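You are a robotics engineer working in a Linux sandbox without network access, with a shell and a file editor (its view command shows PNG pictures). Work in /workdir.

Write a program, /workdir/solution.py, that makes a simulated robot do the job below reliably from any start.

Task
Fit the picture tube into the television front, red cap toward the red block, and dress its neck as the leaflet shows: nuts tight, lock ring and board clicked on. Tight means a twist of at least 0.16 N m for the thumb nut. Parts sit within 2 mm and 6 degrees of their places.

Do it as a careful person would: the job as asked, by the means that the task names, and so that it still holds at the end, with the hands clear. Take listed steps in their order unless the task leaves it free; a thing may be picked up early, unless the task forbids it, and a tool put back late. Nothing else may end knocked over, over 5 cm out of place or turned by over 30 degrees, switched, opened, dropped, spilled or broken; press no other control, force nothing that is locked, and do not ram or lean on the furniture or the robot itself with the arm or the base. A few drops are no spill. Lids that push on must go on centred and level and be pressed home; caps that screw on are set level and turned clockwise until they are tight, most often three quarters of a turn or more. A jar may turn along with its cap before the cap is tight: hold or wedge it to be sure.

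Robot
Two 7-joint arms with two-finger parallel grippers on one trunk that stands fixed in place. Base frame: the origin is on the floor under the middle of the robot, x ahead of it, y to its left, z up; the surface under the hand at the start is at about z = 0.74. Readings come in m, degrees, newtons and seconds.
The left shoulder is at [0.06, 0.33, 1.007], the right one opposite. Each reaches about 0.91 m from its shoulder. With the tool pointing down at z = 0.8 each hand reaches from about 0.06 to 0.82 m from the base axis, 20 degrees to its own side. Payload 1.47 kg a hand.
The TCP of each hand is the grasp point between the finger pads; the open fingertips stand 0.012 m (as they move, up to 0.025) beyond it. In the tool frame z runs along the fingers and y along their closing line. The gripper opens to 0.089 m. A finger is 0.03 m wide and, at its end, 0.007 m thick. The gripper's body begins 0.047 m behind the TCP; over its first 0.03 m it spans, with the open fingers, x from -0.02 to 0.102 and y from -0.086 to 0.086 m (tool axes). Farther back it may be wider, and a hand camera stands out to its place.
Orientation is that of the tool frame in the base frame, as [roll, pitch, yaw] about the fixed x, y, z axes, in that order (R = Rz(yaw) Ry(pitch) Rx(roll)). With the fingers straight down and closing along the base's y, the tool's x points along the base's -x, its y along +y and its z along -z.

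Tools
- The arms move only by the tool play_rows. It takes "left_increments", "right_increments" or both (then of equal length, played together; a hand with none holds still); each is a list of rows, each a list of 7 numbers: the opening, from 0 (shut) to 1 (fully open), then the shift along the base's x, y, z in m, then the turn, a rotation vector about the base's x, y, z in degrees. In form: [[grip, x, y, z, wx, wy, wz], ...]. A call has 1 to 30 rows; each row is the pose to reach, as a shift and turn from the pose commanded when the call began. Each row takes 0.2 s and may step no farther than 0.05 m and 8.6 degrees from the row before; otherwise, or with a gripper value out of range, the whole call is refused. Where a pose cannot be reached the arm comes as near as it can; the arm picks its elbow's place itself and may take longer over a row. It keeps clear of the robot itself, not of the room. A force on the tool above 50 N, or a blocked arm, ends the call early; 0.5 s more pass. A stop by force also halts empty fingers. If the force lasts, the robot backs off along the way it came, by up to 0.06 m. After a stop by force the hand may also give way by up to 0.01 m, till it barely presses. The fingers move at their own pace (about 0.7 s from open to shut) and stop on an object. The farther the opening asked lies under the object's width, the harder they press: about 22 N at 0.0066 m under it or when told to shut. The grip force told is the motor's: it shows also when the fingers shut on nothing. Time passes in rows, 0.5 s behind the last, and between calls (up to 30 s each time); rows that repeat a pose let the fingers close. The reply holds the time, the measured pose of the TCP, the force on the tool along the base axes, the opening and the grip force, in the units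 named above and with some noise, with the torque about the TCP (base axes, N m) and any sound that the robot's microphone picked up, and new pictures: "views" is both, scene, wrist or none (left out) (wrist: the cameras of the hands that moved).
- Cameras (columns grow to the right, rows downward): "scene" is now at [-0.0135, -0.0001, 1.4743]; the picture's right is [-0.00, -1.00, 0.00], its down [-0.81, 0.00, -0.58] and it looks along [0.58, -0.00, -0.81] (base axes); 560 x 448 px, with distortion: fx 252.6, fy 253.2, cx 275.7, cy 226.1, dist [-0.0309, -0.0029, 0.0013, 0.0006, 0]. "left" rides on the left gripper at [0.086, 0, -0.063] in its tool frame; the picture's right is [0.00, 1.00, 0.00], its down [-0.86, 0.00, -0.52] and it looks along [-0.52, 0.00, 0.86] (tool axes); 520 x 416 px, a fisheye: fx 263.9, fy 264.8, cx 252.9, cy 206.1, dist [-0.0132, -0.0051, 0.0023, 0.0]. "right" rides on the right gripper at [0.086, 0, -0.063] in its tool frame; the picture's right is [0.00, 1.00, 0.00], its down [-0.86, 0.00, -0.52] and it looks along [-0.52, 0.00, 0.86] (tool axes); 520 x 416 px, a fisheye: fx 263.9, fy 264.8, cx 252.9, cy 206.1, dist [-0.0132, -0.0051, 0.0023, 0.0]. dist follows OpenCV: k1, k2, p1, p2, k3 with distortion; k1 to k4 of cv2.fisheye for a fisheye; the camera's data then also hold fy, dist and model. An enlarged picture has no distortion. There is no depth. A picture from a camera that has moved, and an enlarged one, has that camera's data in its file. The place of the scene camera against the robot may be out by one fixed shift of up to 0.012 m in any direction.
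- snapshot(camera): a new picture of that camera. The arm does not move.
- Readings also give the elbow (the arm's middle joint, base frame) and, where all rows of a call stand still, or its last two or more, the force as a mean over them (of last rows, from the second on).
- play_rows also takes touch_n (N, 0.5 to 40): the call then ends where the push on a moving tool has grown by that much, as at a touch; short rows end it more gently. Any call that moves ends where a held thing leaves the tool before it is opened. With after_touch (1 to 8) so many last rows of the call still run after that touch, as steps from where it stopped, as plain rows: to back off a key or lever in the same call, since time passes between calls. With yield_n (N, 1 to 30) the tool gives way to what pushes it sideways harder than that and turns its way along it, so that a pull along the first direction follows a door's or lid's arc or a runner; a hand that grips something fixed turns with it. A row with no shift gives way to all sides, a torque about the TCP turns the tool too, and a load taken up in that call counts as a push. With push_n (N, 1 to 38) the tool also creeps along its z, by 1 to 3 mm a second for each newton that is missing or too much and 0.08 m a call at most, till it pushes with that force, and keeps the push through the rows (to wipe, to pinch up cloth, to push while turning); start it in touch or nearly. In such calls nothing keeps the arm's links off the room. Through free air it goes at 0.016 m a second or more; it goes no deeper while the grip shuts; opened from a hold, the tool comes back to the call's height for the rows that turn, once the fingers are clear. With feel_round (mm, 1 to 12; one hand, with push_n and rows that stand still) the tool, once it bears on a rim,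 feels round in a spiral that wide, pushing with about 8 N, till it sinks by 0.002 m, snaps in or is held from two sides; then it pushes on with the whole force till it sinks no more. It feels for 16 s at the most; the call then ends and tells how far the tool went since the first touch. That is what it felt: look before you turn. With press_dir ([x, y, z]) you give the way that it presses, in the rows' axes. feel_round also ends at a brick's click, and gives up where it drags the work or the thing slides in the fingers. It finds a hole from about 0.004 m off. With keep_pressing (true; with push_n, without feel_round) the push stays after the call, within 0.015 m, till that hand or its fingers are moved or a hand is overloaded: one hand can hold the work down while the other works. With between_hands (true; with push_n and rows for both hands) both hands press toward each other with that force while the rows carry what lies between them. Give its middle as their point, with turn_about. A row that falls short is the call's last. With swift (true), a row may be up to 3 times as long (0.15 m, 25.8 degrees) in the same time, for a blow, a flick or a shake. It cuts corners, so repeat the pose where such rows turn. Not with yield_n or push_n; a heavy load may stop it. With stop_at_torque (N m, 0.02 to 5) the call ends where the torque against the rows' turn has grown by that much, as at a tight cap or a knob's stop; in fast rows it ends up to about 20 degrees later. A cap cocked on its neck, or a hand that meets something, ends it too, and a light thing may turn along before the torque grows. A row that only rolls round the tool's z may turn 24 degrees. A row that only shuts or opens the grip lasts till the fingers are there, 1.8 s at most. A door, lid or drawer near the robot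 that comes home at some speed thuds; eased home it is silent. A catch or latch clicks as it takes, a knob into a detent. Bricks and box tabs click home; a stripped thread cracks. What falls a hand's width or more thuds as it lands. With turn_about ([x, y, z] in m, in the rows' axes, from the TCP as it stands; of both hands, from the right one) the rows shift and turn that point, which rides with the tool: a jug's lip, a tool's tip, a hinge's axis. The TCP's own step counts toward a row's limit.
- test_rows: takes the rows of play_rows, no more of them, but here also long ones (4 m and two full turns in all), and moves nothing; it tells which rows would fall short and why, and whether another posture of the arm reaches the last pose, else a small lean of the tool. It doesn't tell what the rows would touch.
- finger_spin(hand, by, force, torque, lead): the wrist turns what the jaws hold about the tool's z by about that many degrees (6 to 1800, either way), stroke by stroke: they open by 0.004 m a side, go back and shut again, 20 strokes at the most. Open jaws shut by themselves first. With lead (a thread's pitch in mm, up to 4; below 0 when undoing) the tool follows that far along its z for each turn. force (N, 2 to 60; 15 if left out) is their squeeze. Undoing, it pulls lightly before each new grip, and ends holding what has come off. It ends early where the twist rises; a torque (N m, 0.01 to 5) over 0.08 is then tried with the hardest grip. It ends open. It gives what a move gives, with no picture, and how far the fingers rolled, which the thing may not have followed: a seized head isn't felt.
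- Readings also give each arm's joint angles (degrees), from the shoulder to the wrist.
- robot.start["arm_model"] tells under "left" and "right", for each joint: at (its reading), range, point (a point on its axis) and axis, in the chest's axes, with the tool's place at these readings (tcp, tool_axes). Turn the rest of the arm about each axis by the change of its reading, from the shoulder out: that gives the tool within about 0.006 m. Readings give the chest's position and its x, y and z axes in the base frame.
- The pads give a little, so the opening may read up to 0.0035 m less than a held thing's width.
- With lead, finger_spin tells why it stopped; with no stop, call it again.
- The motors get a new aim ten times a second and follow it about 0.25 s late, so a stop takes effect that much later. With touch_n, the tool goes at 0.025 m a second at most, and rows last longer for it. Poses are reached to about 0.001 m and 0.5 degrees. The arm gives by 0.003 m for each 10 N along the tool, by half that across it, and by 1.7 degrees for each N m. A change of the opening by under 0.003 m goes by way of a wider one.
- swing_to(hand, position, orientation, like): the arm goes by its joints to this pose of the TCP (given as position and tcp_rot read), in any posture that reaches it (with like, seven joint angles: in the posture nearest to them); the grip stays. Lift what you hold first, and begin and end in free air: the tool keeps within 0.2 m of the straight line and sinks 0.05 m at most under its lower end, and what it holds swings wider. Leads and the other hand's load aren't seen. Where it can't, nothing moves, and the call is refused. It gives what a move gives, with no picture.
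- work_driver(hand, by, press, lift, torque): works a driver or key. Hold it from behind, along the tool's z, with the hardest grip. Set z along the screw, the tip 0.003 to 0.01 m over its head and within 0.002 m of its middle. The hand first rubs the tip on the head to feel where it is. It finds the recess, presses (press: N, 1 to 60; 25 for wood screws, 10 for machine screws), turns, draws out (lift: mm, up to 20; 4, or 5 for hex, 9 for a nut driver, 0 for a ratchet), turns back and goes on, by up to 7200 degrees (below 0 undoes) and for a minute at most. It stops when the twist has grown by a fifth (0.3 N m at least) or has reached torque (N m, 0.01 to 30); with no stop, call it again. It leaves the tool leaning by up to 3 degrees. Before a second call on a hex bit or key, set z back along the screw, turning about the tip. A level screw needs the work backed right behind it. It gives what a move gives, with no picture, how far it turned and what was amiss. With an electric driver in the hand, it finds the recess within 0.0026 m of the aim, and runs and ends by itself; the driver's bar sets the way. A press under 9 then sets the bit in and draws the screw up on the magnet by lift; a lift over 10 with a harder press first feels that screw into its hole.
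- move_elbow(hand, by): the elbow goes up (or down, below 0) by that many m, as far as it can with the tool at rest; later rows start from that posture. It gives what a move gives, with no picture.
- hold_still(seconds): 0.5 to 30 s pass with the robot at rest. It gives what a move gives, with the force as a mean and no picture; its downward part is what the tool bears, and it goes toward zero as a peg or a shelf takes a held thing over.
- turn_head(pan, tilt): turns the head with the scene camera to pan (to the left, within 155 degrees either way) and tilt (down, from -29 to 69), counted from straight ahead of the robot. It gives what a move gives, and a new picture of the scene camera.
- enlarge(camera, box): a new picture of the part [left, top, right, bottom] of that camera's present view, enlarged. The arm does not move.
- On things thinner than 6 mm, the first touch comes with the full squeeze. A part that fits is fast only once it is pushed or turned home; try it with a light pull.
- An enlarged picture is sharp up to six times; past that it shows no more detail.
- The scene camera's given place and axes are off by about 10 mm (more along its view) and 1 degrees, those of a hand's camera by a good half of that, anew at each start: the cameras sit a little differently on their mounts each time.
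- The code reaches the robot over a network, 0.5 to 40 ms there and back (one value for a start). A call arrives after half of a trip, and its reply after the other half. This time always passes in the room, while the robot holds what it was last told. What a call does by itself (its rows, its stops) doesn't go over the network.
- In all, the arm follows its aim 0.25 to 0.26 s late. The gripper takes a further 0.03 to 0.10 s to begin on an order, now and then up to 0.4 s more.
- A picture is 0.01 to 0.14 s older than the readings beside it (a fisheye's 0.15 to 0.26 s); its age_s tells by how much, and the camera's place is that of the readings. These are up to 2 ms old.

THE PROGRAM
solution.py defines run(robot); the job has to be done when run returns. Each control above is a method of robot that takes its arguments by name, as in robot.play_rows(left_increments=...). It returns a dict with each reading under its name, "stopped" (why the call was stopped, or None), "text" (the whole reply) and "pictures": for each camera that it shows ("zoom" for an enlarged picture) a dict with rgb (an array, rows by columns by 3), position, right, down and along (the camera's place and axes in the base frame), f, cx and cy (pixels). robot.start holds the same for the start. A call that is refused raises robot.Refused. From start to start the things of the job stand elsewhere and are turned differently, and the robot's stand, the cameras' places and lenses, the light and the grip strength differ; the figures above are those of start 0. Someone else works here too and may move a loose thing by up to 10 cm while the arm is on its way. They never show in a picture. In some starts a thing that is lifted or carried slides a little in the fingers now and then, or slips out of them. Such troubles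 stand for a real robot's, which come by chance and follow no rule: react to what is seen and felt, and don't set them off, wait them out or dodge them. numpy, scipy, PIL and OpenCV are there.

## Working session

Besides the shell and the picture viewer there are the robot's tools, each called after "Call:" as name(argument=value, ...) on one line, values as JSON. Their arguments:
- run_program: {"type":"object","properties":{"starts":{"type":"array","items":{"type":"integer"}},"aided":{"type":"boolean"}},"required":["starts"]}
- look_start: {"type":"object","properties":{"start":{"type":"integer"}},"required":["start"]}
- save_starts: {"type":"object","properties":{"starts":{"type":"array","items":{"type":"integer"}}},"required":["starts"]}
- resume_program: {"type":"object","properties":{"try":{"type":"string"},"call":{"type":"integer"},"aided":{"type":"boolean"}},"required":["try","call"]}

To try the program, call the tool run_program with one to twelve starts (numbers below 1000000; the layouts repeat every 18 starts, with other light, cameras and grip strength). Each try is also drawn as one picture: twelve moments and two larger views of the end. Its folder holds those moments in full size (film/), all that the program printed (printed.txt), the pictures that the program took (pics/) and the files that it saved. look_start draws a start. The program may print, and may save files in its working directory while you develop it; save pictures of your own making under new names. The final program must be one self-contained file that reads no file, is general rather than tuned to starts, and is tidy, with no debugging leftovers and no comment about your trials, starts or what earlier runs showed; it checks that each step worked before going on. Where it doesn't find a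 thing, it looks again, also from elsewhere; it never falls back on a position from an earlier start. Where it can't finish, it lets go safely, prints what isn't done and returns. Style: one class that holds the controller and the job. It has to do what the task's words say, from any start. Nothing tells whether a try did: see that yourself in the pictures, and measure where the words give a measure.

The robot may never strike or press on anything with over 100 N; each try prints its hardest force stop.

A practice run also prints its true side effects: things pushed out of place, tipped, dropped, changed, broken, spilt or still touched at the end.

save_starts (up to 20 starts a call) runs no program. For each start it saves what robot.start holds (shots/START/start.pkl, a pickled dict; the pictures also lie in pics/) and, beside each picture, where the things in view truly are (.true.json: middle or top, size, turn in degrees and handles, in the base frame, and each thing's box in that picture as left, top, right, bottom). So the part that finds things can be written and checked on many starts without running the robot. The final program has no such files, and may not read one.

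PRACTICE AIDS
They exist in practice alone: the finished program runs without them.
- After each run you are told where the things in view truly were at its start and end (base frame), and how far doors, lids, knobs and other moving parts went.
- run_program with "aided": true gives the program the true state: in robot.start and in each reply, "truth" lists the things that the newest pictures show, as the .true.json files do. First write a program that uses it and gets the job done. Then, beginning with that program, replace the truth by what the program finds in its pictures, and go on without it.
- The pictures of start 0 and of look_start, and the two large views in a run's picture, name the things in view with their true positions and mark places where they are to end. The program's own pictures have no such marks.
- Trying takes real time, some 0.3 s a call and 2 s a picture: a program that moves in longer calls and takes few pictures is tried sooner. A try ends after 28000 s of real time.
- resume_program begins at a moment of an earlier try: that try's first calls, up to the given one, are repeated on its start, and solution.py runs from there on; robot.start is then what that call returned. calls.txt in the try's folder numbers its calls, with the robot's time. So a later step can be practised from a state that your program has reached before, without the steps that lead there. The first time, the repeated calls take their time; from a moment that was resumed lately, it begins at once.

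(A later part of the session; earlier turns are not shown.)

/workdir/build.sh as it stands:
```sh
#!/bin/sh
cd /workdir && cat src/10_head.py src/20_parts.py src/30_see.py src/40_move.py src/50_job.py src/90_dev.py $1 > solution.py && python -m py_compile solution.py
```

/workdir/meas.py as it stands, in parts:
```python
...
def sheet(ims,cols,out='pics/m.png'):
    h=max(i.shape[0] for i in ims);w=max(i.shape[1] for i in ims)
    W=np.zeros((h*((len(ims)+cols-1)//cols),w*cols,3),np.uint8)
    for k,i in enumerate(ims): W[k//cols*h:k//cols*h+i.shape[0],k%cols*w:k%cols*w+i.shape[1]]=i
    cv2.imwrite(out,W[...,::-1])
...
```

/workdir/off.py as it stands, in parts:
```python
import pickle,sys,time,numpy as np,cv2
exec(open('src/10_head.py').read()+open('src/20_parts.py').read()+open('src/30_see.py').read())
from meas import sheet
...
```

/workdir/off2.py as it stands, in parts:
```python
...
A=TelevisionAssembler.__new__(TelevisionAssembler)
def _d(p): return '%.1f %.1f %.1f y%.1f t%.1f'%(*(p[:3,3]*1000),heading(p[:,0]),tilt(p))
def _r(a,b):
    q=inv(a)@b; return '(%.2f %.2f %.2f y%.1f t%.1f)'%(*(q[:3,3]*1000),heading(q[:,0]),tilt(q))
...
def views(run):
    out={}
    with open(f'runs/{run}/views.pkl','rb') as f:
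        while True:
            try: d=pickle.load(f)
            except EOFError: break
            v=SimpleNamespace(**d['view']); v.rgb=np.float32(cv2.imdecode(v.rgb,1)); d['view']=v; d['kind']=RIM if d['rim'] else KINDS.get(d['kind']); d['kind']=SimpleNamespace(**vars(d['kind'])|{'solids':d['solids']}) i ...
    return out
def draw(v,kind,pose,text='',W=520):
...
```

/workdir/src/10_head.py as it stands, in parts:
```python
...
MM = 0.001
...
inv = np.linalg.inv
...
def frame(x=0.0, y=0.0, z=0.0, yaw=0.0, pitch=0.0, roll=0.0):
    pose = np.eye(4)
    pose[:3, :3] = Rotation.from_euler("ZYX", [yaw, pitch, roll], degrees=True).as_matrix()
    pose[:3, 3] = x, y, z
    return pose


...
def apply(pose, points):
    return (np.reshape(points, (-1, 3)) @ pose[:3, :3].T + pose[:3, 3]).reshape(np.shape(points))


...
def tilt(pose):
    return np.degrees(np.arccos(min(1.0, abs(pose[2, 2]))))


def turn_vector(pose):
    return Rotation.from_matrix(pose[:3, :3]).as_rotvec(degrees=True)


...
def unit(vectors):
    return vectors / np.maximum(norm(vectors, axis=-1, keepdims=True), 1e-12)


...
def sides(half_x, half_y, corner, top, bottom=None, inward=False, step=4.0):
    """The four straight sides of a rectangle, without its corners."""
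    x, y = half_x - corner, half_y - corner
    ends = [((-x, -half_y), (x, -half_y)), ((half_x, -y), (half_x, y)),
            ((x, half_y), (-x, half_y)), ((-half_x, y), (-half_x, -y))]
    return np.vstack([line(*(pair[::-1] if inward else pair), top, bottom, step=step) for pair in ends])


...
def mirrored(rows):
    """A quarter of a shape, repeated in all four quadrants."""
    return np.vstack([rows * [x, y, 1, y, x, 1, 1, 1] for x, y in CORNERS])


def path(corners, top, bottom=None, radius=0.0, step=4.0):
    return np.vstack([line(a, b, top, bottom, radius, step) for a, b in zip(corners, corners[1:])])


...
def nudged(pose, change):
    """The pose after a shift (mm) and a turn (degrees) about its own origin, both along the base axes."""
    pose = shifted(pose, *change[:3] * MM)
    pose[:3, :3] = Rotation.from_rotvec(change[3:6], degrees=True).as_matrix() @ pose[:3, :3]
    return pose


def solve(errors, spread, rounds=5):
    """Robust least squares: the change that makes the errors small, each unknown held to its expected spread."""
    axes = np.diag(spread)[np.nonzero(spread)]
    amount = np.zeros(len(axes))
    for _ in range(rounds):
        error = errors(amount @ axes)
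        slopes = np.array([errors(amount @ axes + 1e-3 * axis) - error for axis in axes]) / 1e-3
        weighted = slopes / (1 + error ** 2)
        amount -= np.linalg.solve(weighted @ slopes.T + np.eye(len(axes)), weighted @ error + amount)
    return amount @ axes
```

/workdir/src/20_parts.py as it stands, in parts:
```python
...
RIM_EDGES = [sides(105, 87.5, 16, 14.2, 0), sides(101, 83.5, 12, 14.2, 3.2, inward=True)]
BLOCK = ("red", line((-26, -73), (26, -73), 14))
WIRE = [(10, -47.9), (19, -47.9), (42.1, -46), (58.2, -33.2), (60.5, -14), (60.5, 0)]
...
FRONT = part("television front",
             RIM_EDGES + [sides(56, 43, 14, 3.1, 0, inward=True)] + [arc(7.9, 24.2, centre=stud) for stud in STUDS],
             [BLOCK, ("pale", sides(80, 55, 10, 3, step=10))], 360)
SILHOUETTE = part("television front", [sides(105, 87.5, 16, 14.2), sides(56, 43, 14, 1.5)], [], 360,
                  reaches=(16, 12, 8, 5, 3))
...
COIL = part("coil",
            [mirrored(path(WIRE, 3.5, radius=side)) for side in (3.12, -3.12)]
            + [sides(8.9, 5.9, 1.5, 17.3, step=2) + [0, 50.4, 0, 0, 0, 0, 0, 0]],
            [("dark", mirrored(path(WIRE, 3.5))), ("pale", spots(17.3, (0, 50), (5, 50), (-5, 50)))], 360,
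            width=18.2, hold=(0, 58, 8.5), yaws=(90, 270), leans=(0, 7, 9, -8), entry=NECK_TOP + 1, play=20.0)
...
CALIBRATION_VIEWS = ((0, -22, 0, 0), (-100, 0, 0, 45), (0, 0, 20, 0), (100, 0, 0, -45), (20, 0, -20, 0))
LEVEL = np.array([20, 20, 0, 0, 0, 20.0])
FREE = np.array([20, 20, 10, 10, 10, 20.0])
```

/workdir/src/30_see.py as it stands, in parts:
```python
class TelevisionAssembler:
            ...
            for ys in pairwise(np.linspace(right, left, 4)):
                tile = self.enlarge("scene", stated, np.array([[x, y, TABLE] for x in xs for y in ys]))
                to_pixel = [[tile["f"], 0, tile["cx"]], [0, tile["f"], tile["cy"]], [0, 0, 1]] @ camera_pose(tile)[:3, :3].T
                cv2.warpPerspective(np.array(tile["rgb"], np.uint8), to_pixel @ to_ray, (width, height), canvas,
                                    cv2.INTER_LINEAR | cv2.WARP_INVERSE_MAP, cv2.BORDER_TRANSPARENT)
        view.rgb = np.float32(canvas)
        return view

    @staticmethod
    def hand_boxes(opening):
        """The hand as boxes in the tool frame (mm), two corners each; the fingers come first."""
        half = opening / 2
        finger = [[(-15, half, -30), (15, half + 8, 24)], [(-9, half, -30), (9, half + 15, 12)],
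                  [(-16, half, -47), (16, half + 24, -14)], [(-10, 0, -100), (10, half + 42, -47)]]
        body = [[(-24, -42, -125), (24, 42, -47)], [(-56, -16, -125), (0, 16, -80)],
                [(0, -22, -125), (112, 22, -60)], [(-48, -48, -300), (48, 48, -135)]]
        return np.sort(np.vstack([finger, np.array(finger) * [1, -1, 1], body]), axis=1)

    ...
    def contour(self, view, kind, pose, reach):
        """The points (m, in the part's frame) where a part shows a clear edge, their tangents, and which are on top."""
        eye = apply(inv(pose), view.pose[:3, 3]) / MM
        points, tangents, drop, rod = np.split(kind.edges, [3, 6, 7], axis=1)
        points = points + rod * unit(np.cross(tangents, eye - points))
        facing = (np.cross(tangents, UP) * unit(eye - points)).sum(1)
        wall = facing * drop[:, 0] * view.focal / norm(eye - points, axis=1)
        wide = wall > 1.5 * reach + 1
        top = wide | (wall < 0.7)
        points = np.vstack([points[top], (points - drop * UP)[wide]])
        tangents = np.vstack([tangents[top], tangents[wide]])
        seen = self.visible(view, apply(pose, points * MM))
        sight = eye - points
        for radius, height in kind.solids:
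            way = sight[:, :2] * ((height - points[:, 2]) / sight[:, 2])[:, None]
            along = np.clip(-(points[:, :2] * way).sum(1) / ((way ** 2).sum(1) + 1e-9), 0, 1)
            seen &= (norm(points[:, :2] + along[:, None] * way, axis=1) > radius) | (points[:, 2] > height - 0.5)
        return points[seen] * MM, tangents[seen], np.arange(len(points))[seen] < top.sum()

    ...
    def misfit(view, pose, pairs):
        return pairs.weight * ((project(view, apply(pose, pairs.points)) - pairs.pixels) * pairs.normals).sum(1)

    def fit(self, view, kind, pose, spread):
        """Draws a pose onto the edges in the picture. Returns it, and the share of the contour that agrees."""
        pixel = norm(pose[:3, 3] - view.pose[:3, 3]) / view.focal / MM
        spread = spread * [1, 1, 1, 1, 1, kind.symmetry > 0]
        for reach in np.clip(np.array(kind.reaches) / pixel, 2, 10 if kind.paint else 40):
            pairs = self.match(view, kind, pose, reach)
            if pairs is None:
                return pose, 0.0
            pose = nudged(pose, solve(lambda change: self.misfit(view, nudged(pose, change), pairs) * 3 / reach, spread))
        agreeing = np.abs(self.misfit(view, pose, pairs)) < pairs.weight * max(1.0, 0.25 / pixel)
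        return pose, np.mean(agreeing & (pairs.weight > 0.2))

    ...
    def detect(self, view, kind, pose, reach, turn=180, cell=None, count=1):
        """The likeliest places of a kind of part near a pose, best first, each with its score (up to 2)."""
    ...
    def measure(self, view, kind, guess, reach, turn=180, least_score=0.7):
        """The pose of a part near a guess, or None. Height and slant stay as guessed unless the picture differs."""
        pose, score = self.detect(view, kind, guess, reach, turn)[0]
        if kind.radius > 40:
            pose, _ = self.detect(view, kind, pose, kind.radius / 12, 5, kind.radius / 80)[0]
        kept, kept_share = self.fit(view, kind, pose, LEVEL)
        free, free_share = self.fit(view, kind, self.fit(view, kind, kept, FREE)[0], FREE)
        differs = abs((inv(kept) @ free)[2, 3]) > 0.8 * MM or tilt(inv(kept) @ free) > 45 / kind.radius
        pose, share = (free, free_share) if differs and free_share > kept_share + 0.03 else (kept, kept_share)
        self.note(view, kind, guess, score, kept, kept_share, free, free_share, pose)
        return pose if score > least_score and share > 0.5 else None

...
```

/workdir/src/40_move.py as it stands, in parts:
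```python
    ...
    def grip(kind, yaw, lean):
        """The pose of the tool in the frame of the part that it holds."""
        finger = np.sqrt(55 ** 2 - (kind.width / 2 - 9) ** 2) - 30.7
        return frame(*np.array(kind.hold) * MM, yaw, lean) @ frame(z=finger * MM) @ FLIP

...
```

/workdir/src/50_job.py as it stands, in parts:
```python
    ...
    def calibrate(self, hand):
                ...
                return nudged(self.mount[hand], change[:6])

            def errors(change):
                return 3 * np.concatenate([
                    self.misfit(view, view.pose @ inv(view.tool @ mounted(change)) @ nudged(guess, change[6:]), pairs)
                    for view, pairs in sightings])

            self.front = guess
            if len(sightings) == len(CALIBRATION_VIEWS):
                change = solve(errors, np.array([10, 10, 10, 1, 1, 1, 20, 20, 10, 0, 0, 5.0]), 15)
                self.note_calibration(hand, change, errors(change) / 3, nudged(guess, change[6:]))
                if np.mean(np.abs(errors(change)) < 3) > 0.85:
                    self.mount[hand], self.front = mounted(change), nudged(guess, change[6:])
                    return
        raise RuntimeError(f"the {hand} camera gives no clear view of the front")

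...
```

View /workdir/pics/m.png

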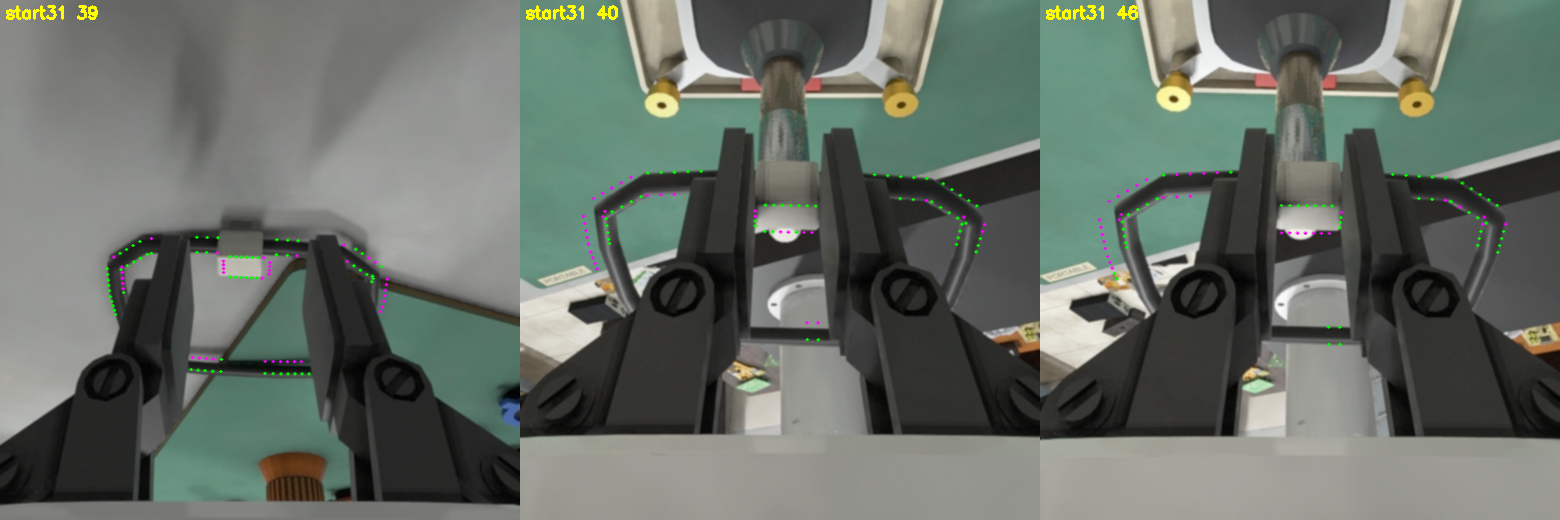

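```bash
cd /workdir && python - <<'EOF'
s=open('src/30_see.py').read()
s=s.replace('''        wide = wall > 1.5 * reach + 1
        top = wide | (wall < 0.7)
''','''        wide = wall > (0.7 if kind is SILHOUETTE else 1.5 * reach + 1)
        top = (wide & (kind is not SILHOUETTE)) | (wall < 0.7)
''')
s=s.replace('''        spread = spread * [1, 1, 1, 1, 1, kind.symmetry > 0]
''','')
s=s.replace('''            pose = nudged(pose, solve(lambda change: self.misfit(view, nudged(pose, change), pairs) * 3 / reach, spread))
''','''            pose = nudged(pose, solve(lambda change: self.misfit(view, nudged(pose, change), pairs) * 3 / reach, freedom))
''')
s=s.replace('''    def fit(self, view, kind, pose, spread):
        """Draws a pose onto the edges in the picture. Returns it, and the share of the contour that agrees."""
''','''    def fit(self, view, kind, pose, freedom):
        """Draws a pose onto the edges in the picture. Returns it, and the share of the contour that agrees."""
        freedom = freedom * [1, 1, 1, 1, 1, kind.symmetry > 0]
''')
open('src/30_see.py','w').write(s)
s=open('src/20_parts.py').read()
s=s.replace("[sides(105, 87.5, 16, 14.2), sides(56, 43, 14, 1.5)]","[RIM_EDGES[0], WINDOW]").replace("RIM_EDGES + [sides(56, 43, 14, 3.1, 0, inward=True)] + [arc","[*RIM_EDGES, WINDOW] + [arc")
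s=s.replace("BLOCK = (","WINDOW = sides(56, 43, 14, 3.1, 0, inward=True)\nBLOCK = (")
s=s.replace("LEVEL = np.array([20, 20, 0, 0, 0, 20.0])\nFREE = np.array([20, 20, 10, 10, 10, 20.0])","# The ways a pose may change in a fit: each row is a shift (mm) and a turn (degrees) of the size to be expected.\nFREE = np.diag([20, 20, 10, 10, 10, 20.0])\nLEVEL = FREE[[0, 1, 5]]")
open('src/20_parts.py','w').write(s)
s=open('src/10_head.py').read()
s=s.replace('''def solve(errors, spread, rounds=5):
    """Robust least squares: the change that makes the errors small, each unknown held to its expected spread."""
    axes = np.diag(spread)[np.nonzero(spread)]
''','''def solve(errors, axes, rounds=5):
    """Robust least squares: the change that makes the errors small, made up of axes of the size to be expected."""
''')
open('src/10_head.py','w').write(s)
s=open('src/50_job.py').read()
s=s.replace("np.array([10, 10, 10, 1, 1, 1, 20, 20, 10, 0, 0, 5.0])","np.diag([10, 10, 10, 1, 1, 1, 20, 20, 10, 0, 0, 5.0])")
s=s.replace("if len(sightings) == len(CALIBRATION_VIEWS):","if len(sightings) >= len(CALIBRATION_VIEWS) - 1:")
open('src/50_job.py','w').write(s)
EOF
cat > t3.py <<'EOF'
from off2 import *
from off2 import _d,_r
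for run in ('018_start18','018_start26','018_start28'):
  V=views(run)
  for i in range(1,6):
    d=V[i]; view=d.view
    greens = 3 * np.maximum(view.rgb[..., [1, 1, 1]] - view.rgb[..., :1], 0)
    pose = A.detect(view, FRONT, d.guess, 30 if i>1 else 60)[0][0]
    pose,s0 = A.fit(SimpleNamespace(**vars(view) | {"rgb": greens}), SILHOUETTE, pose, FREE)
    p, share = A.fit(view, FRONT, pose, FREE)
    print(run,i,'%.2f %.2f'%(s0,share),_r(pose,p))
EOF
python t3.py
cat > t5.py <<'EOF'
from off2 import *
from off2 import _d,_r
ims=[]
for run,ids in (('018_start31',(40,46)),('018_start21',(35,37,43)),('018_start22',(37,39)),('017_start3',(45,))):
  V=views(run)
  for i in ids:
    d=V[i]; view=d.view; T=view.tool; X,Y,Z=T[:3,:3].T
    F=np.array([np.r_[X*10,0,0,0],np.r_[Z*10,0,0,0],np.r_[0,0,0,Y*10],np.r_[Y*0.02,0,0,0],np.r_[0,0,0,Z*0.05],np.r_[0,0,0,X*0.05]])
    lean=round(tilt(T)); g=T@inv(A.grip(COIL,90,lean if lean>3 else 0))
    loc=inv(T)@g; loc[[0,2],3]=(inv(T)@d.guess)[[0,2],3]; g=T@loc
    res=[]
    for x,z,p in product((-4,0,4),(-3,0,3),(-8,-4,0,4,8)):
        s=T@frame(x*MM,0,z*MM)@frame(0,0,0.02)@frame(pitch=p)@frame(0,0,-0.02)@loc
        res.append(A.fit(view,COIL,s,F))
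    res.sort(key=lambda r:-r[1])
    def desc(p): q=inv(g)@p; return '%s pitch %.1f'%(np.round((apply(q,np.array([0,0.05,0.0085]))-[0,0.05,0.0085])*1000,1),turn_vector(q)[0])
    print(run,i,' | '.join('%.2f %s'%(s,desc(p)) for p,s in res[:30:8]))
    ims.append(draw(view,COIL,res[0][0],f'{run[4:]} {i}',520))
sheet(ims[:6],3)
EOF
python t5.py
```

```text
018_start18 1 0.88 1.00 (0.11 0.02 -1.03 y0.0 t0.1)
018_start18 2 0.99 0.98 (-0.05 0.29 -1.11 y-0.0 t0.1)
018_start18 3 0.96 0.91 (0.05 0.24 -0.82 y-0.0 t0.1)
018_start18 4 0.98 0.95 (-0.19 -0.07 -1.10 y0.0 t0.1)
018_start18 5 1.00 0.95 (0.01 -0.09 -0.69 y-0.0 t0.2)
018_start26 1 0.77 1.00 (-0.25 0.43 -2.06 y0.0 t0.1)
018_start26 2 0.83 0.96 (-0.24 -0.49 -2.03 y-0.0 t0.2)
018_start26 3 0.88 0.91 (-0.05 -0.35 -1.63 y-0.0 t0.3)
018_start26 4 0.80 0.93 (0.01 -0.62 -1.90 y-0.0 t0.2)
018_start26 5 0.85 0.98 (0.57 0.33 -1.81 y0.0 t0.2)
018_start28 1 0.88 1.00 (-0.11 0.15 -1.45 y-0.0 t0.1)
018_start28 2 0.98 0.95 (-0.42 -0.01 -1.27 y0.0 t0.2)
018_start28 3 0.93 0.96 (-0.16 0.10 -0.96 y-0.0 t0.4)
018_start28 4 0.87 0.92 (-0.21 -0.49 -1.34 y-0.0 t0.1)
018_start28 5 1.00 0.99 (-0.04 0.09 -0.88 y-0.0 t0.2)
018_start31 40 0.55 [ 0.1 -5.5 -4.6] pitch 1.4 | 0.43 [-0.   0.6 -0.3] pitch 2.2 | 0.34 [-0.1 -1.4 -0.5] pitch -3.9 | 0.31 [ 0.  -4.7 -4.6] pitch 3.9
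018_start31 46 0.59 [ 0.1 -5.5 -4.5] pitch 2.0 | 0.43 [ 0.1 -0.8 -1.3] pitch -6.2 | 0.36 [-0.  -0.7 -1.8] pitch -0.4 | 0.30 [-0.  -1.5  0.5] pitch 3.8
018_start21 35 0.68 [-0.   0.3  0.4] pitch 0.3 | 0.48 [ 0.  -6.3  2.4] pitch 2.7 | 0.41 [-0.   5.3  2.7] pitch -6.5 | 0.34 [ 0.  -2.9 -0.9] pitch 7.3
018_start21 37 0.72 [-0.   1.3  0.8] pitch 0.4 | 0.48 [-0.  -4.2  1.6] pitch 1.5 | 0.39 [ 0.  -1.1 -3.2] pitch -4.6 | 0.32 [0.  6.1 2.1] pitch 3.4
018_start21 43 0.71 [0.  1.1 0.3] pitch 0.2 | 0.44 [ 0.   5.2 -1.8] pitch -2.4 | 0.38 [-0.   2.4  1.1] pitch 2.1 | 0.30 [-0.  -1.8  5.7] pitch -3.7
018_start22 37 0.68 [ 0.  -2.3  0.3] pitch -0.3 | 0.46 [ 0.  -0.6  1.8] pitch 3.7 | 0.40 [ 0.   0.7 -0.5] pitch -0.6 | 0.32 [0.  2.7 1.2] pitch 3.7
018_start22 39 0.65 [ 0.  -0.5  0.1] pitch 0.0 | 0.52 [0.  1.1 1.5] pitch 4.1 | 0.40 [ 0.  -0.7 -1.4] pitch -7.3 | 0.34 [ 0.   8.8 -0.8] pitch 1.3
017_start3 45 0.62 [ 0.1 -1.9  1.2] pitch 1.6 | 0.50 [-0.  -2.9 -0.4] pitch -3.6 | 0.40 [ 0.   4.4 -2.6] pitch -2.8 | 0.33 [ 0. -4. -2.] pitch -8.1
```

View /workdir/pics/m.png

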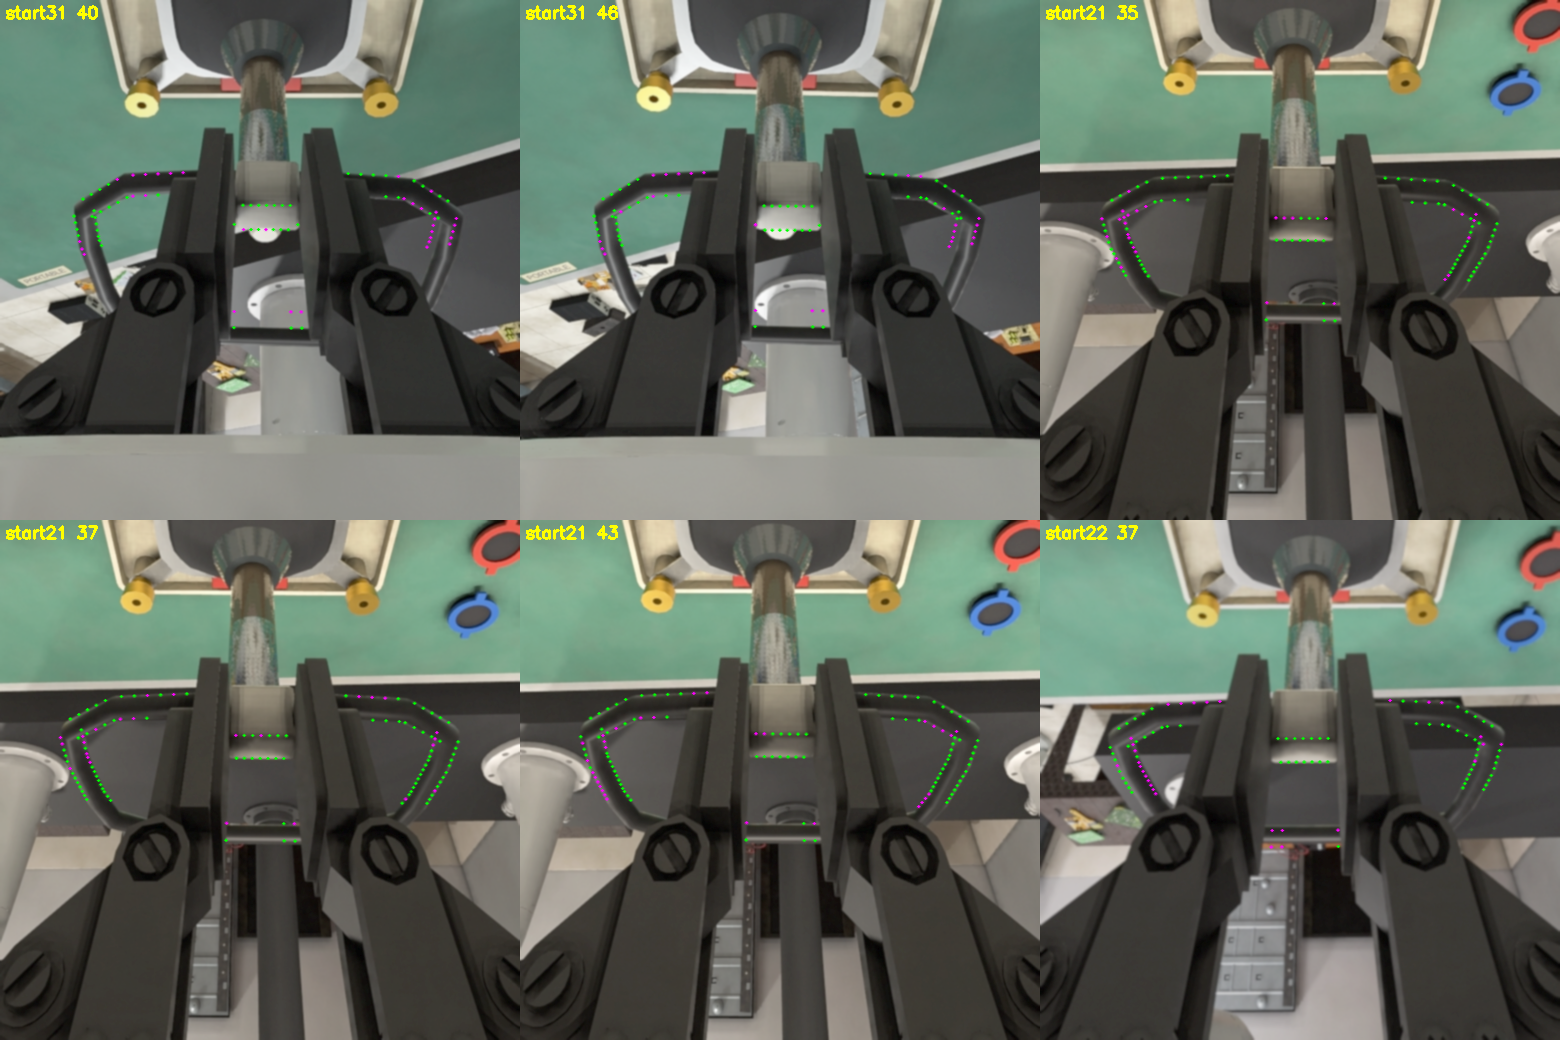

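```bash
cd /workdir && cat > t5.py <<'EOF'
from off2 import *
from off2 import _d,_r
ims=[]
rng=np.random.default_rng(0)
for run,ids in (('018_start31',(39,40)),('018_start22',(36,37))):
  V=views(run)
  for i in ids:
    d=V[i]; view=d.view; T=view.tool; g=d.pose if not d.held else d.guess
    res=[]; best=g
    for k in range(200):
        s=nudged(best if k%2 else g,rng.normal(size=6)*[2,2,2,2,2,2])
        res.append(A.fit(view,COIL,A.fit(view,COIL,s,FREE)[0],FREE)); best=max(res,key=lambda r:r[1])[0]
    res.sort(key=lambda r:-r[1])
    def desc(p): q=inv(g)@p; return '%s rot %s'%(np.round((apply(q,np.array([0,0.05,0.0085]))-[0,0.05,0.0085])*1000,1),np.round(turn_vector(q),1))
    print(run,i,_d(res[0][0]),' | '.join('%.2f %s'%(s,desc(p)) for p,s in res[:60:20]))
    ims.append(draw(view,COIL,res[0][0],f'{run[4:]} {i}',780))
sheet(ims[:4],2)
EOF
python t5.py
```

```text
018_start31 39 613.8 -242.4 745.5 y-157.9 t4.3 0.88 [-2.6 -4.  -3.7] rot [-2.2 -1.1  1.1] | 0.86 [-2.6 -4.  -3.6] rot [-2.2 -1.1  1.1] | 0.78 [-2.5 -4.3 -3.8] rot [-0.8 -0.7  0.7]
018_start31 40 476.8 168.2 946.2 y-118.0 t2.8 0.83 [ 1.4 -3.8 -4. ] rot [-2.5 -0.8 -0.7] | 0.68 [-0.  -1.1 -1.7] rot [-4.7 -3.4  2.2] | 0.62 [ 1.7 -3.8 -3.8] rot [-2.5 -2.9  0.7]
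018_start22 36 341.5 142.4 747.2 y-135.3 t0.3 0.78 [ 0.  -1.8  1.1] rot [ 1.2 -0.1 -0.1] | 0.77 [ 0.  -1.8  1.1] rot [ 1.2 -0.  -0.1] | 0.65 [-0.5  1.   4.1] rot [ 1.9  0.7 -0.7]
018_start22 37 511.2 170.7 947.4 y-90.5 t1.1 0.79 [-0.5 -2.5  1. ] rot [ 1.3 -0.6  0.7] | 0.65 [-1.   3.3  4.3] rot [ 0.7  1.2 -1.2] | 0.59 [0.8 0.2 2.5] rot [-0.6 -1.4  1. ]
```

View /workdir/pics/m.png

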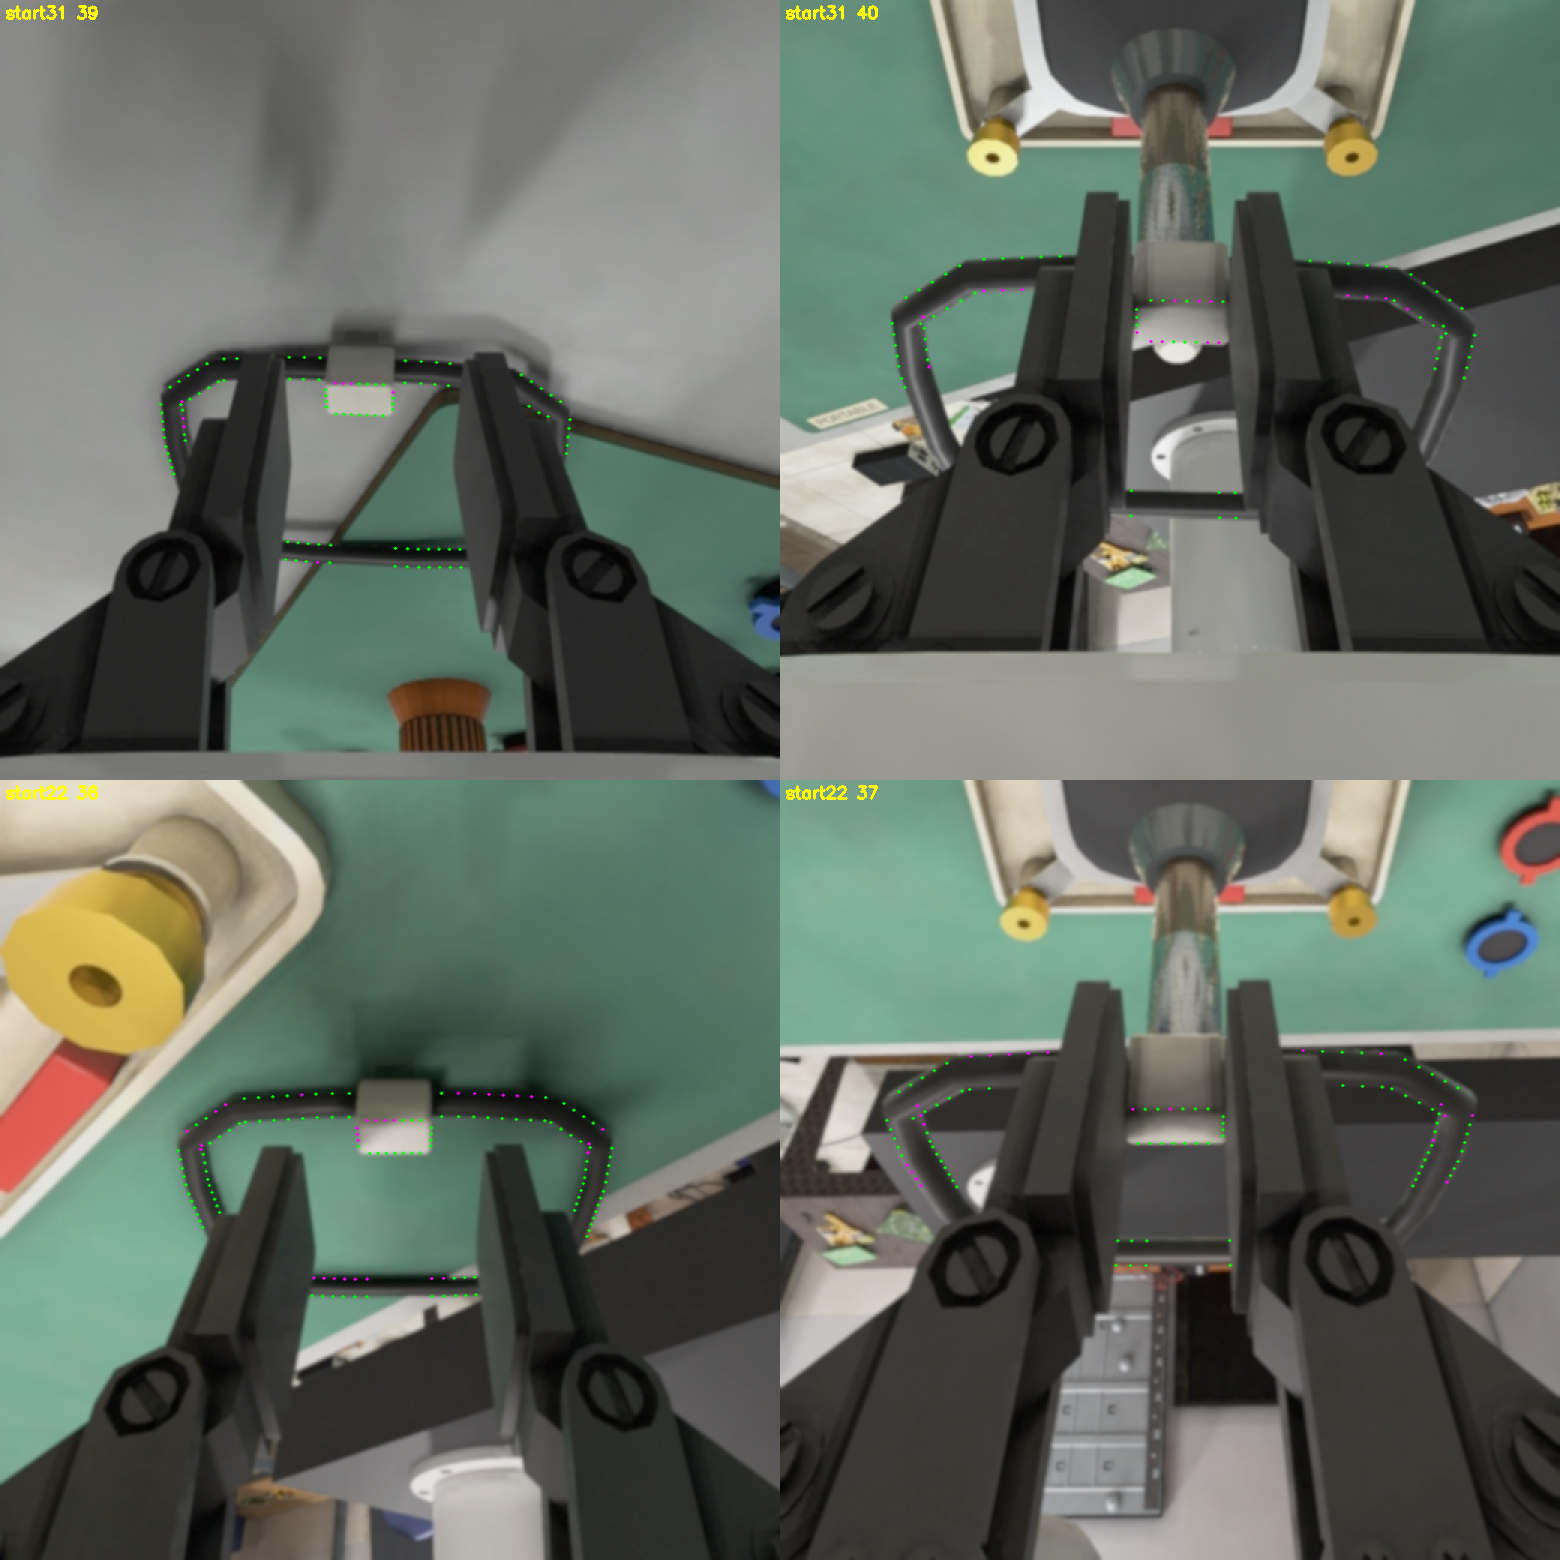

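```bash
cd /workdir && python - <<'EOF'
s=open('src/30_see.py').read()
s=s.replace('''    @staticmethod
    def colours(''','''    def refine(self, view, kind, pose, freedom, tries):
        """The best of many fits, each begun a little off the best so far: parallel edges mislead a single one."""
        best = self.fit(view, kind, pose, freedom)
        size = np.repeat([2.0, min(5.0, 120 / kind.radius)], 3) * [1, 1, 1, 1, 1, kind.symmetry > 0]
        for index, jolt in enumerate(np.random.default_rng(0).normal(size=(tries, len(freedom)))):
            if best[1] > 0.92:
                break
            start = nudged(best[0] if index % 3 else pose, jolt @ unit(freedom) * size)
            best = max(best, self.fit(view, kind, start, freedom), key=lambda fit: fit[1])
        return self.fit(view, kind, best[0], freedom)

    @staticmethod
    def colours(''')
s=s.replace('''        kept, kept_share = self.fit(view, kind, pose, LEVEL)
        free, free_share = self.fit(view, kind, self.fit(view, kind, kept, FREE)[0], FREE)
''','''        kept, kept_share = self.refine(view, kind, pose, LEVEL, 12)
        free, free_share = self.refine(view, kind, kept, FREE, 90 if kind is COIL else 20)
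''')
open('src/30_see.py','w').write(s)
s=open('src/20_parts.py').read()
s=s.replace("[mirrored(path(WIRE, 3.5, radius=side)) for side in (3.12, -3.12)]","[mirrored(path(way, 3.5, radius=-3.12)) for way in (WIRE, WIRE[::-1])]")
open('src/20_parts.py','w').write(s)
EOF
cat > t5.py <<'EOF'
from off2 import *
from off2 import _d,_r
A.note=lambda view,kind,guess,score,kept,ks,free,fs,pose: print('sc %.2f'%score,'%.2f %.2f'%(ks,fs),'F' if pose is free else ' ',_d(pose),end=' | ')
for run,ids in (('018_start31',(39,40,42,46)),('018_start21',(33,34,35,36,37,39,41,43,45)),('018_start22',(35,36,37,38,39,41)),('017_start3',(43,44,45,47))):
  V=views(run)
  for i in ids:
    d=V[i]; print(run[4:],i,'H' if d.held else ' ',end=' ')
    for b in (False,True):
        COIL.bright=b; t=time.time()
        A.measure(d.view,COIL,d.guess,*((9,12) if d.held else (28,180)))
    print('%.1f'%(time.time()-t))
EOF
python t5.py
```

```text
start31 39   sc 1.04 0.45 0.86 F 613.8 -242.5 745.5 y-157.9 t4.3 | sc 1.04 0.42 0.83 F 613.8 -242.4 745.5 y-157.9 t4.3 | 5.3
start31 40 H sc 0.74 0.64 0.80 F 476.8 168.2 946.2 y-118.0 t2.8 | sc 0.74 0.51 0.70 F 477.2 167.9 945.5 y-118.0 t1.6 | 5.4
start31 42 H sc 0.72 0.58 0.81 F 472.8 169.6 945.0 y-116.2 t2.7 | sc 0.72 0.48 0.67 F 472.7 169.6 945.0 y-116.2 t2.7 | 3.7
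start31 46 H sc 0.72 0.31 0.47 F 480.6 170.2 944.6 y-121.6 t3.3 | sc 0.72 0.40 0.65 F 472.4 167.8 943.8 y-116.1 t1.2 | 3.5
start21 33   sc 1.64 0.80 0.81   569.2 -401.2 747.1 y65.0 t0.0 | sc 1.64 0.80 0.81   569.2 -401.2 747.1 y65.0 t0.0 | 4.5
start21 34   sc 1.32 0.91 0.89   281.9 17.2 746.8 y-179.6 t0.0 | sc 1.32 0.91 0.91   282.0 17.2 746.8 y-179.6 t0.0 | 4.5
start21 35 H sc 0.83 0.70 0.74   465.4 14.2 946.3 y-93.1 t0.2 | sc 0.83 0.58 0.66   465.0 14.2 946.3 y-93.9 t0.2 | 4.7
start21 36   sc 1.42 0.77 0.91   535.4 192.3 746.8 y-0.2 t0.0 | sc 1.42 0.74 0.89   535.4 192.3 746.8 y-0.2 t0.0 | 5.9
start21 37 H sc 0.86 0.44 0.61 F 473.3 17.0 950.7 y-94.3 t0.9 | sc 0.86 0.37 0.45 F 473.2 13.2 946.5 y-93.2 t2.0 | 4.0
start21 39 H sc 0.78 0.44 0.79 F 457.3 15.6 946.8 y-91.9 t3.6 | sc 0.78 0.36 0.56 F 455.6 15.3 946.4 y-93.3 t2.9 | 3.8
start21 41 H sc 0.81 0.74 0.73   464.3 13.6 946.6 y-92.7 t0.1 | sc 0.81 0.58 0.66   464.0 13.6 946.6 y-93.2 t0.1 | 4.3
start21 43 H sc 0.84 0.75 0.75   462.2 14.7 946.3 y-92.6 t0.3 | sc 0.84 0.59 0.64   462.3 14.7 946.3 y-92.4 t0.3 | 3.7
start21 45   sc 1.52 0.74 0.75   462.6 15.1 780.8 y-92.6 t0.0 | sc 1.52 0.75 0.74   462.6 15.1 780.8 y-92.6 t0.0 | 4.3
start22 35   sc 1.58 0.89 0.89   611.3 -196.4 746.9 y-123.1 t0.0 | sc 1.58 0.89 0.90   611.3 -196.4 746.9 y-123.1 t0.0 | 4.1
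start22 36   sc 1.19 0.73 0.78   341.4 142.5 746.9 y-135.2 t0.0 | sc 1.19 0.72 0.74   341.4 142.6 746.9 y-135.2 t0.0 | 3.9
start22 37 H sc 0.79 0.58 0.77 F 511.2 170.7 947.3 y-90.5 t1.1 | sc 0.79 0.39 0.56 F 511.4 170.7 947.5 y-90.6 t1.2 | 3.5
start22 38   sc 1.36 0.72 0.82 F 566.5 338.8 745.4 y0.3 t1.3 | sc 1.36 0.69 0.82   565.9 339.2 746.9 y-0.1 t0.0 | 3.9
start22 39 H sc 0.82 0.61 0.62   513.3 170.6 946.6 y-91.0 t0.1 | sc 0.82 0.49 0.50   513.4 170.5 946.6 y-91.3 t0.1 | 3.6
start22 41   sc 1.53 0.85 0.90   514.2 171.0 780.9 y-91.4 t0.0 | sc 1.53 0.85 0.89   514.2 171.0 780.9 y-91.4 t0.0 | 4.2
start3 43   sc 1.67 0.86 0.86   569.6 -400.2 747.8 y66.3 t0.0 | sc 1.67 0.86 0.85   569.7 -400.2 747.8 y66.3 t0.0 | 4.1
start3 44   sc 1.35 0.89 0.91   307.2 139.2 747.8 y178.9 t0.0 | sc 1.35 0.79 0.91 F 307.2 138.4 748.6 y179.1 t0.1 | 1.4
start3 45 H sc 0.72 0.61 0.78   463.5 15.1 948.0 y-90.5 t0.2 | sc 0.72 0.56 0.62 F 464.7 15.0 947.7 y-89.6 t1.6 | 4.3
start3 47   sc 1.55 0.73 0.74   466.1 14.6 781.8 y-90.1 t0.0 | sc 1.55 0.78 0.80   466.1 14.6 781.8 y-90.1 t0.0 | 4.4
```

```bash
cd /workdir && for r in 21 22; do echo == $r; grep -v "search\|plan \|television" runs/018_start$r/log.txt | awk '$1>955' | grep -v "see#" | cut -c1-200 | tr '\n' ';' | sed 's/=====/\n/g; s/  */ /g; s/clicked False//g'; done; grep -h "load change" runs/018_start28/log.txt runs/018_start31/log.txt | head -12
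```

```text
== 21
1007.6 load change (-0.10 -0.34 -0.00 y-0.0 t0.0) w 28.5 F 27.8;1023.9 insert yoke left -0.30 ;1027.7 PLACED (0.14 -0.61 0.00 y-0.0 t0.0);1027.7 
 purple ring (0, 0, 118);1048.1 load change (0.09 -0.38 1.67 y0.5 t5.4) w 40.7 F 27.6;1060.5 insert purple ring left 2.31 ;1065.6 load change (-0.00 -0.03 0.00 y-0.2 t0.0) w 40.7 F 27.4;1077.8 insert purple ring left 2.12 ;1083.3 load change (-0.02 -0.03 -0.01 y0.0 t0.0) w 40.7 F 27.5;1094.9 insert purple ring left 2.11 ;1100.2 load change (0.01 0.01 0.00 y-0.1 t0.0) w 40.7 F 27.4;1112.1 insert purple ring left 2.31 ;1145.5 load change (0.06 -0.18 0.00 y-0.3 t0.0) w 40.7 F 27.2;1157.8 insert purple ring left 0.80 ;1161.9 PLACED (-0.68 -1.02 0.00 y-0.2 t0.0);1161.9 
 purple ring (0, 0, 121);1182.6 load change (-0.16 -0.35 1.28 y0.1 t4.2) w 41.0 F 27.7;1194.8 insert purple ring left 2.10 ;1200.0 load change (-0.05 -0.03 -0.00 y-0.1 t0.0) w 41.0 F 27.9;1212.2 insert purple ring left 1.90 ;1217.4 load change (0.04 0.03 -0.00 y0.1 t0.0) w 41.0 F 27.8;1229.5 insert purple ring left 1.20 ;1233.3 PLACED (-1.03 0.78 0.00 y-1.7 t0.0);1233.3 
 red ring (0, 0, 124);1254.2 load change (-0.11 -0.42 1.73 y0.2 t5.3) w 40.7 F 27.6;1263.9 insert red ring left 15.36 ;1268.3 load change (-0.02 -0.01 -0.00 y-0.1 t0.0) w 40.7 F 28.4;1280.0 insert red ring left 2.26 ;1284.9 load change (-0.01 -0.00 -0.00 y0.0 t0.0) w 40.7 F 28.0;1296.7 insert red ring left 2.55 ;1301.6 load change (-0.00 0.01 -0.00 y-0.0 t0.0) w 40.7 F 27.9;1313.5 insert red ring left 1.35 ;1317.4 PLACED (-0.25 0.55 0.00 y0.3 t0.0);1317.4 
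 red ring (0, 0, 127);1338.4 load change (-0.27 -0.27 0.72 y0.1 t2.2) w 40.9 F 27.6;1349.8 insert red ring left 0.13 ;1353.7 PLACED (-0.10 0.08 0.00 y-4.7 t0.0);1353.7 
 blue ring (0, 0, 130);1374.3 load change (-0.67 -0.41 1.83 y0.5 t5.0) w 40.8 F 27.7;1385.6 insert blue ring left 0.47 ;1389.5 PLACED (0.24 0.54 0.00 y-0.1 t0.0);1389.5 
 blue ring (0, 0, 133);1410.7 load change (0.23 0.02 2.60 y-0.0 t7.9) w 40.7 F 28.4;1421.2 insert blue ring left 3.47 ;1425.6 load change (0.03 -0.00 0.00 y-0.1 t0.0) w 40.7 F 27.3;1435.7 insert blue ring left 3.37 ;1440.2 load change (0.00 0.01 -0.01 y0.1 t0.0) w 40.7 F 27.9;1451.6 insert blue ring left 3.56 ;1456.0 load change (-0.04 0.00 0.00 y-0.1 t0.0) w 40.7 F 27.9;1465.3 insert blue ring left 6.07 ;1497.2 load change (-0.59 -0.21 0.00 y-0.2 t0.0) w 40.9 F 27.8;1508.5 insert blue ring left 1.61 ;1513.1 load change (-0.02 -0.03 -0.00 y0.0 t0.0) w 40.9 F 27.8;1524.5 insert blue ring left -0.80 ;1528.3 PLACED (-0.18 -0.40 0.00 y-0.2 t0.0);1528.3 
 spacer (0, 0, 136);1555.9 load change (-0.39 0.75 1.62 y-0.0 t1.7) w 38.7 F 27.7;1566.0 insert spacer left 0.65 ;1569.8 PLACED (0.37 -0.23 0.00 y0.0 t0.0);1569.8 
 lock ring (0, 0, 140);1595.3 load change (-0.07 -0.14 1.11 y0.0 t0.7) w 38.1 F 27.9;1605.8 !! right n33 {'touch_n': 12.0} at 462.7 15.3 912.7 y57.4 t0.7 err [-0. 0. 6.2] F [-0.9, -4.2, 2.2] M [-0.01, 0.13, 0.0] w 38.1 J7 -10 snap stopped in row 30 (right hand): the force on the;1605.8 insert lock ring left 0.02 clicked True;1609.2 PLACED (-0.33 -0.11 0.00 y0.0 t0.0);1609.2 
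 board (0, 0, 181);1639.2 load change (0.39 -0.30 -0.00 y-0.1 t0.0) w 26.0 F 28.1;1647.3 !! left n18 {'touch_n': 16.0} at 463.4 15.6 969.9 y-2.6 t0.2 err [0.6 0.2 6.7] F [-5.7, 0.0, 13.4] M [-0.08, 0.23, 0.04] w 26.0 J7 -3 snap ;1647.3 insert board left -0.90 clicked True;1651.6 PLACED (0.11 0.54 -1.05 y-0.1 t1.3);1656.6 end; cpu 103;== 22
 956.0 load change (-0.37 0.12 0.00 y-0.0 t0.0) w 27.2 F 21.2; 972.2 insert yoke left -0.10 ; 976.0 PLACED (0.21 -0.36 0.00 y0.0 t0.0); 976.0 
 purple ring (0, 0, 118); 996.9 load change (0.33 -0.30 0.96 y-0.0 t3.4) w 40.7 F 22.3;1009.0 insert purple ring left 0.28 ;1013.0 PLACED (0.26 -0.10 0.00 y-0.1 t0.0);1013.0 
 purple ring (0, 0, 121);1034.0 load change (-1.27 -0.26 0.76 y-0.3 t3.2) w 41.1 F 21.9;1046.2 insert purple ring left 0.18 ;1050.0 PLACED (0.28 0.29 0.00 y-0.1 t0.0);1050.0 
 red ring (0, 0, 124);1070.9 load change (-0.03 -0.38 1.58 y0.3 t6.2) w 40.8 F 21.7;1082.7 insert red ring left 2.26 ;1087.5 load change (0.00 0.02 -0.00 y-0.0 t0.0) w 40.8 F 21.4;1098.9 insert red ring left 1.85 ;1104.2 load change (-0.03 0.01 0.00 y0.0 t0.0) w 40.8 F 21.6;1116.3 insert red ring left -0.35 ;1120.1 PLACED (0.25 0.19 0.00 y-0.7 t0.0);1120.1 
 red ring (0, 0, 127);1141.3 load change (-0.02 -0.10 0.44 y-0.2 t1.9) w 40.9 F 21.9;1152.8 insert red ring left -1.05 ;1156.7 PLACED (-0.02 -0.79 0.00 y-0.4 t0.0);1156.7 
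 blue ring (0, 0, 130);1177.4 load change (-0.23 -0.27 0.82 y-0.1 t3.1) w 41.1 F 21.5;1189.0 insert blue ring left -0.26 ;1192.8 PLACED (0.06 0.10 0.00 y-0.5 t0.0);1192.8 
 blue ring (0, 0, 133);1214.7 load change (0.16 -0.22 0.19 y-0.4 t2.3) w 40.8 F 21.7;1225.5 insert blue ring left 0.50 ;1229.3 PLACED (0.24 -0.12 0.00 y-0.2 t0.0);1229.3 
 spacer (0, 0, 136);1248.4 load change (-0.08 0.51 0.57 y-0.0 t2.9) w 39.0 F 21.8;1258.7 insert spacer left 0.10 ;1262.5 PLACED (-0.20 -0.71 0.00 y0.0 t0.0);1262.5 
 lock ring (0, 0, 140);1284.2 load change (-0.18 0.05 0.00 y-0.0 t0.0) w 38.2 F 21.8;1294.4 !! left n33 {'touch_n': 12.0} at 514.6 170.0 914.2 y-61.3 t0.3 err [0.1 0.3 6. ] F [-0.6, 0.0, 0.7] M [0.0, -0.01, -0.01] w 38.2 J7 -59 snap stopped in row 30 (left hand): the force on the to;1294.4 insert lock ring left -0.20 clicked True;1297.8 PLACED (0.05 0.27 0.00 y-0.0 t0.0);1297.8 
 board (0, 0, 181);1319.0 load change (0.14 -0.31 -0.00 y-0.1 t0.0) w 25.9 F 22.1;1326.6 !! left n17 {'touch_n': 16.0} at 514.0 170.7 968.5 y-1.3 t0.1 err [0.1 0.2 6.5] F [-5.5, 0.3, 12.6] M [0.04, 0.12, 0.01] w 25.9 J7 -6 snap ;1326.6 insert board left -1.10 clicked True;1330.9 PLACED (-0.01 0.07 -1.30 y-0.1 t0.3);1335.2 end; cpu 70; 122.6   load change (-0.42 0.21 -0.00 y0.0 t0.0) w 22.4 F 27.5
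 157.1   load change (-0.17 -0.41 0.00 y0.1 t0.0) w 22.8 F 27.9
 314.0   load change (0.23 -0.08 0.00 y0.7 t0.0) w 22.0 F 28.2
 469.1   load change (0.19 -0.13 0.00 y0.1 t0.0) w 22.8 F 27.9
 635.2   load change (-0.02 -0.34 0.00 y0.7 t0.0) w 22.8 F 28.3
 117.2   load change (-0.33 -0.49 -0.94 y-0.4 t0.4) w 22.4 F 27.8
 157.5   load change (-0.30 -0.36 -1.67 y7.8 t0.6) w 21.0 F 28.3
 166.4   load change (-0.01 0.00 0.00 y-0.1 t0.0) w 21.0 F 27.9
 334.5   load change (-0.04 -0.02 -0.00 y-0.1 t0.0) w 21.7 F 27.5
 504.2   load change (0.14 -0.36 -0.00 y-0.1 t0.0) w 22.1 F 27.8
 697.5   load change (-0.54 0.99 0.00 y-6.8 t0.0) w 21.3 F 28.1
 875.5   load change (-0.75 0.30 0.00 y-1.8 t0.0) w 18.0 F 27.7
```

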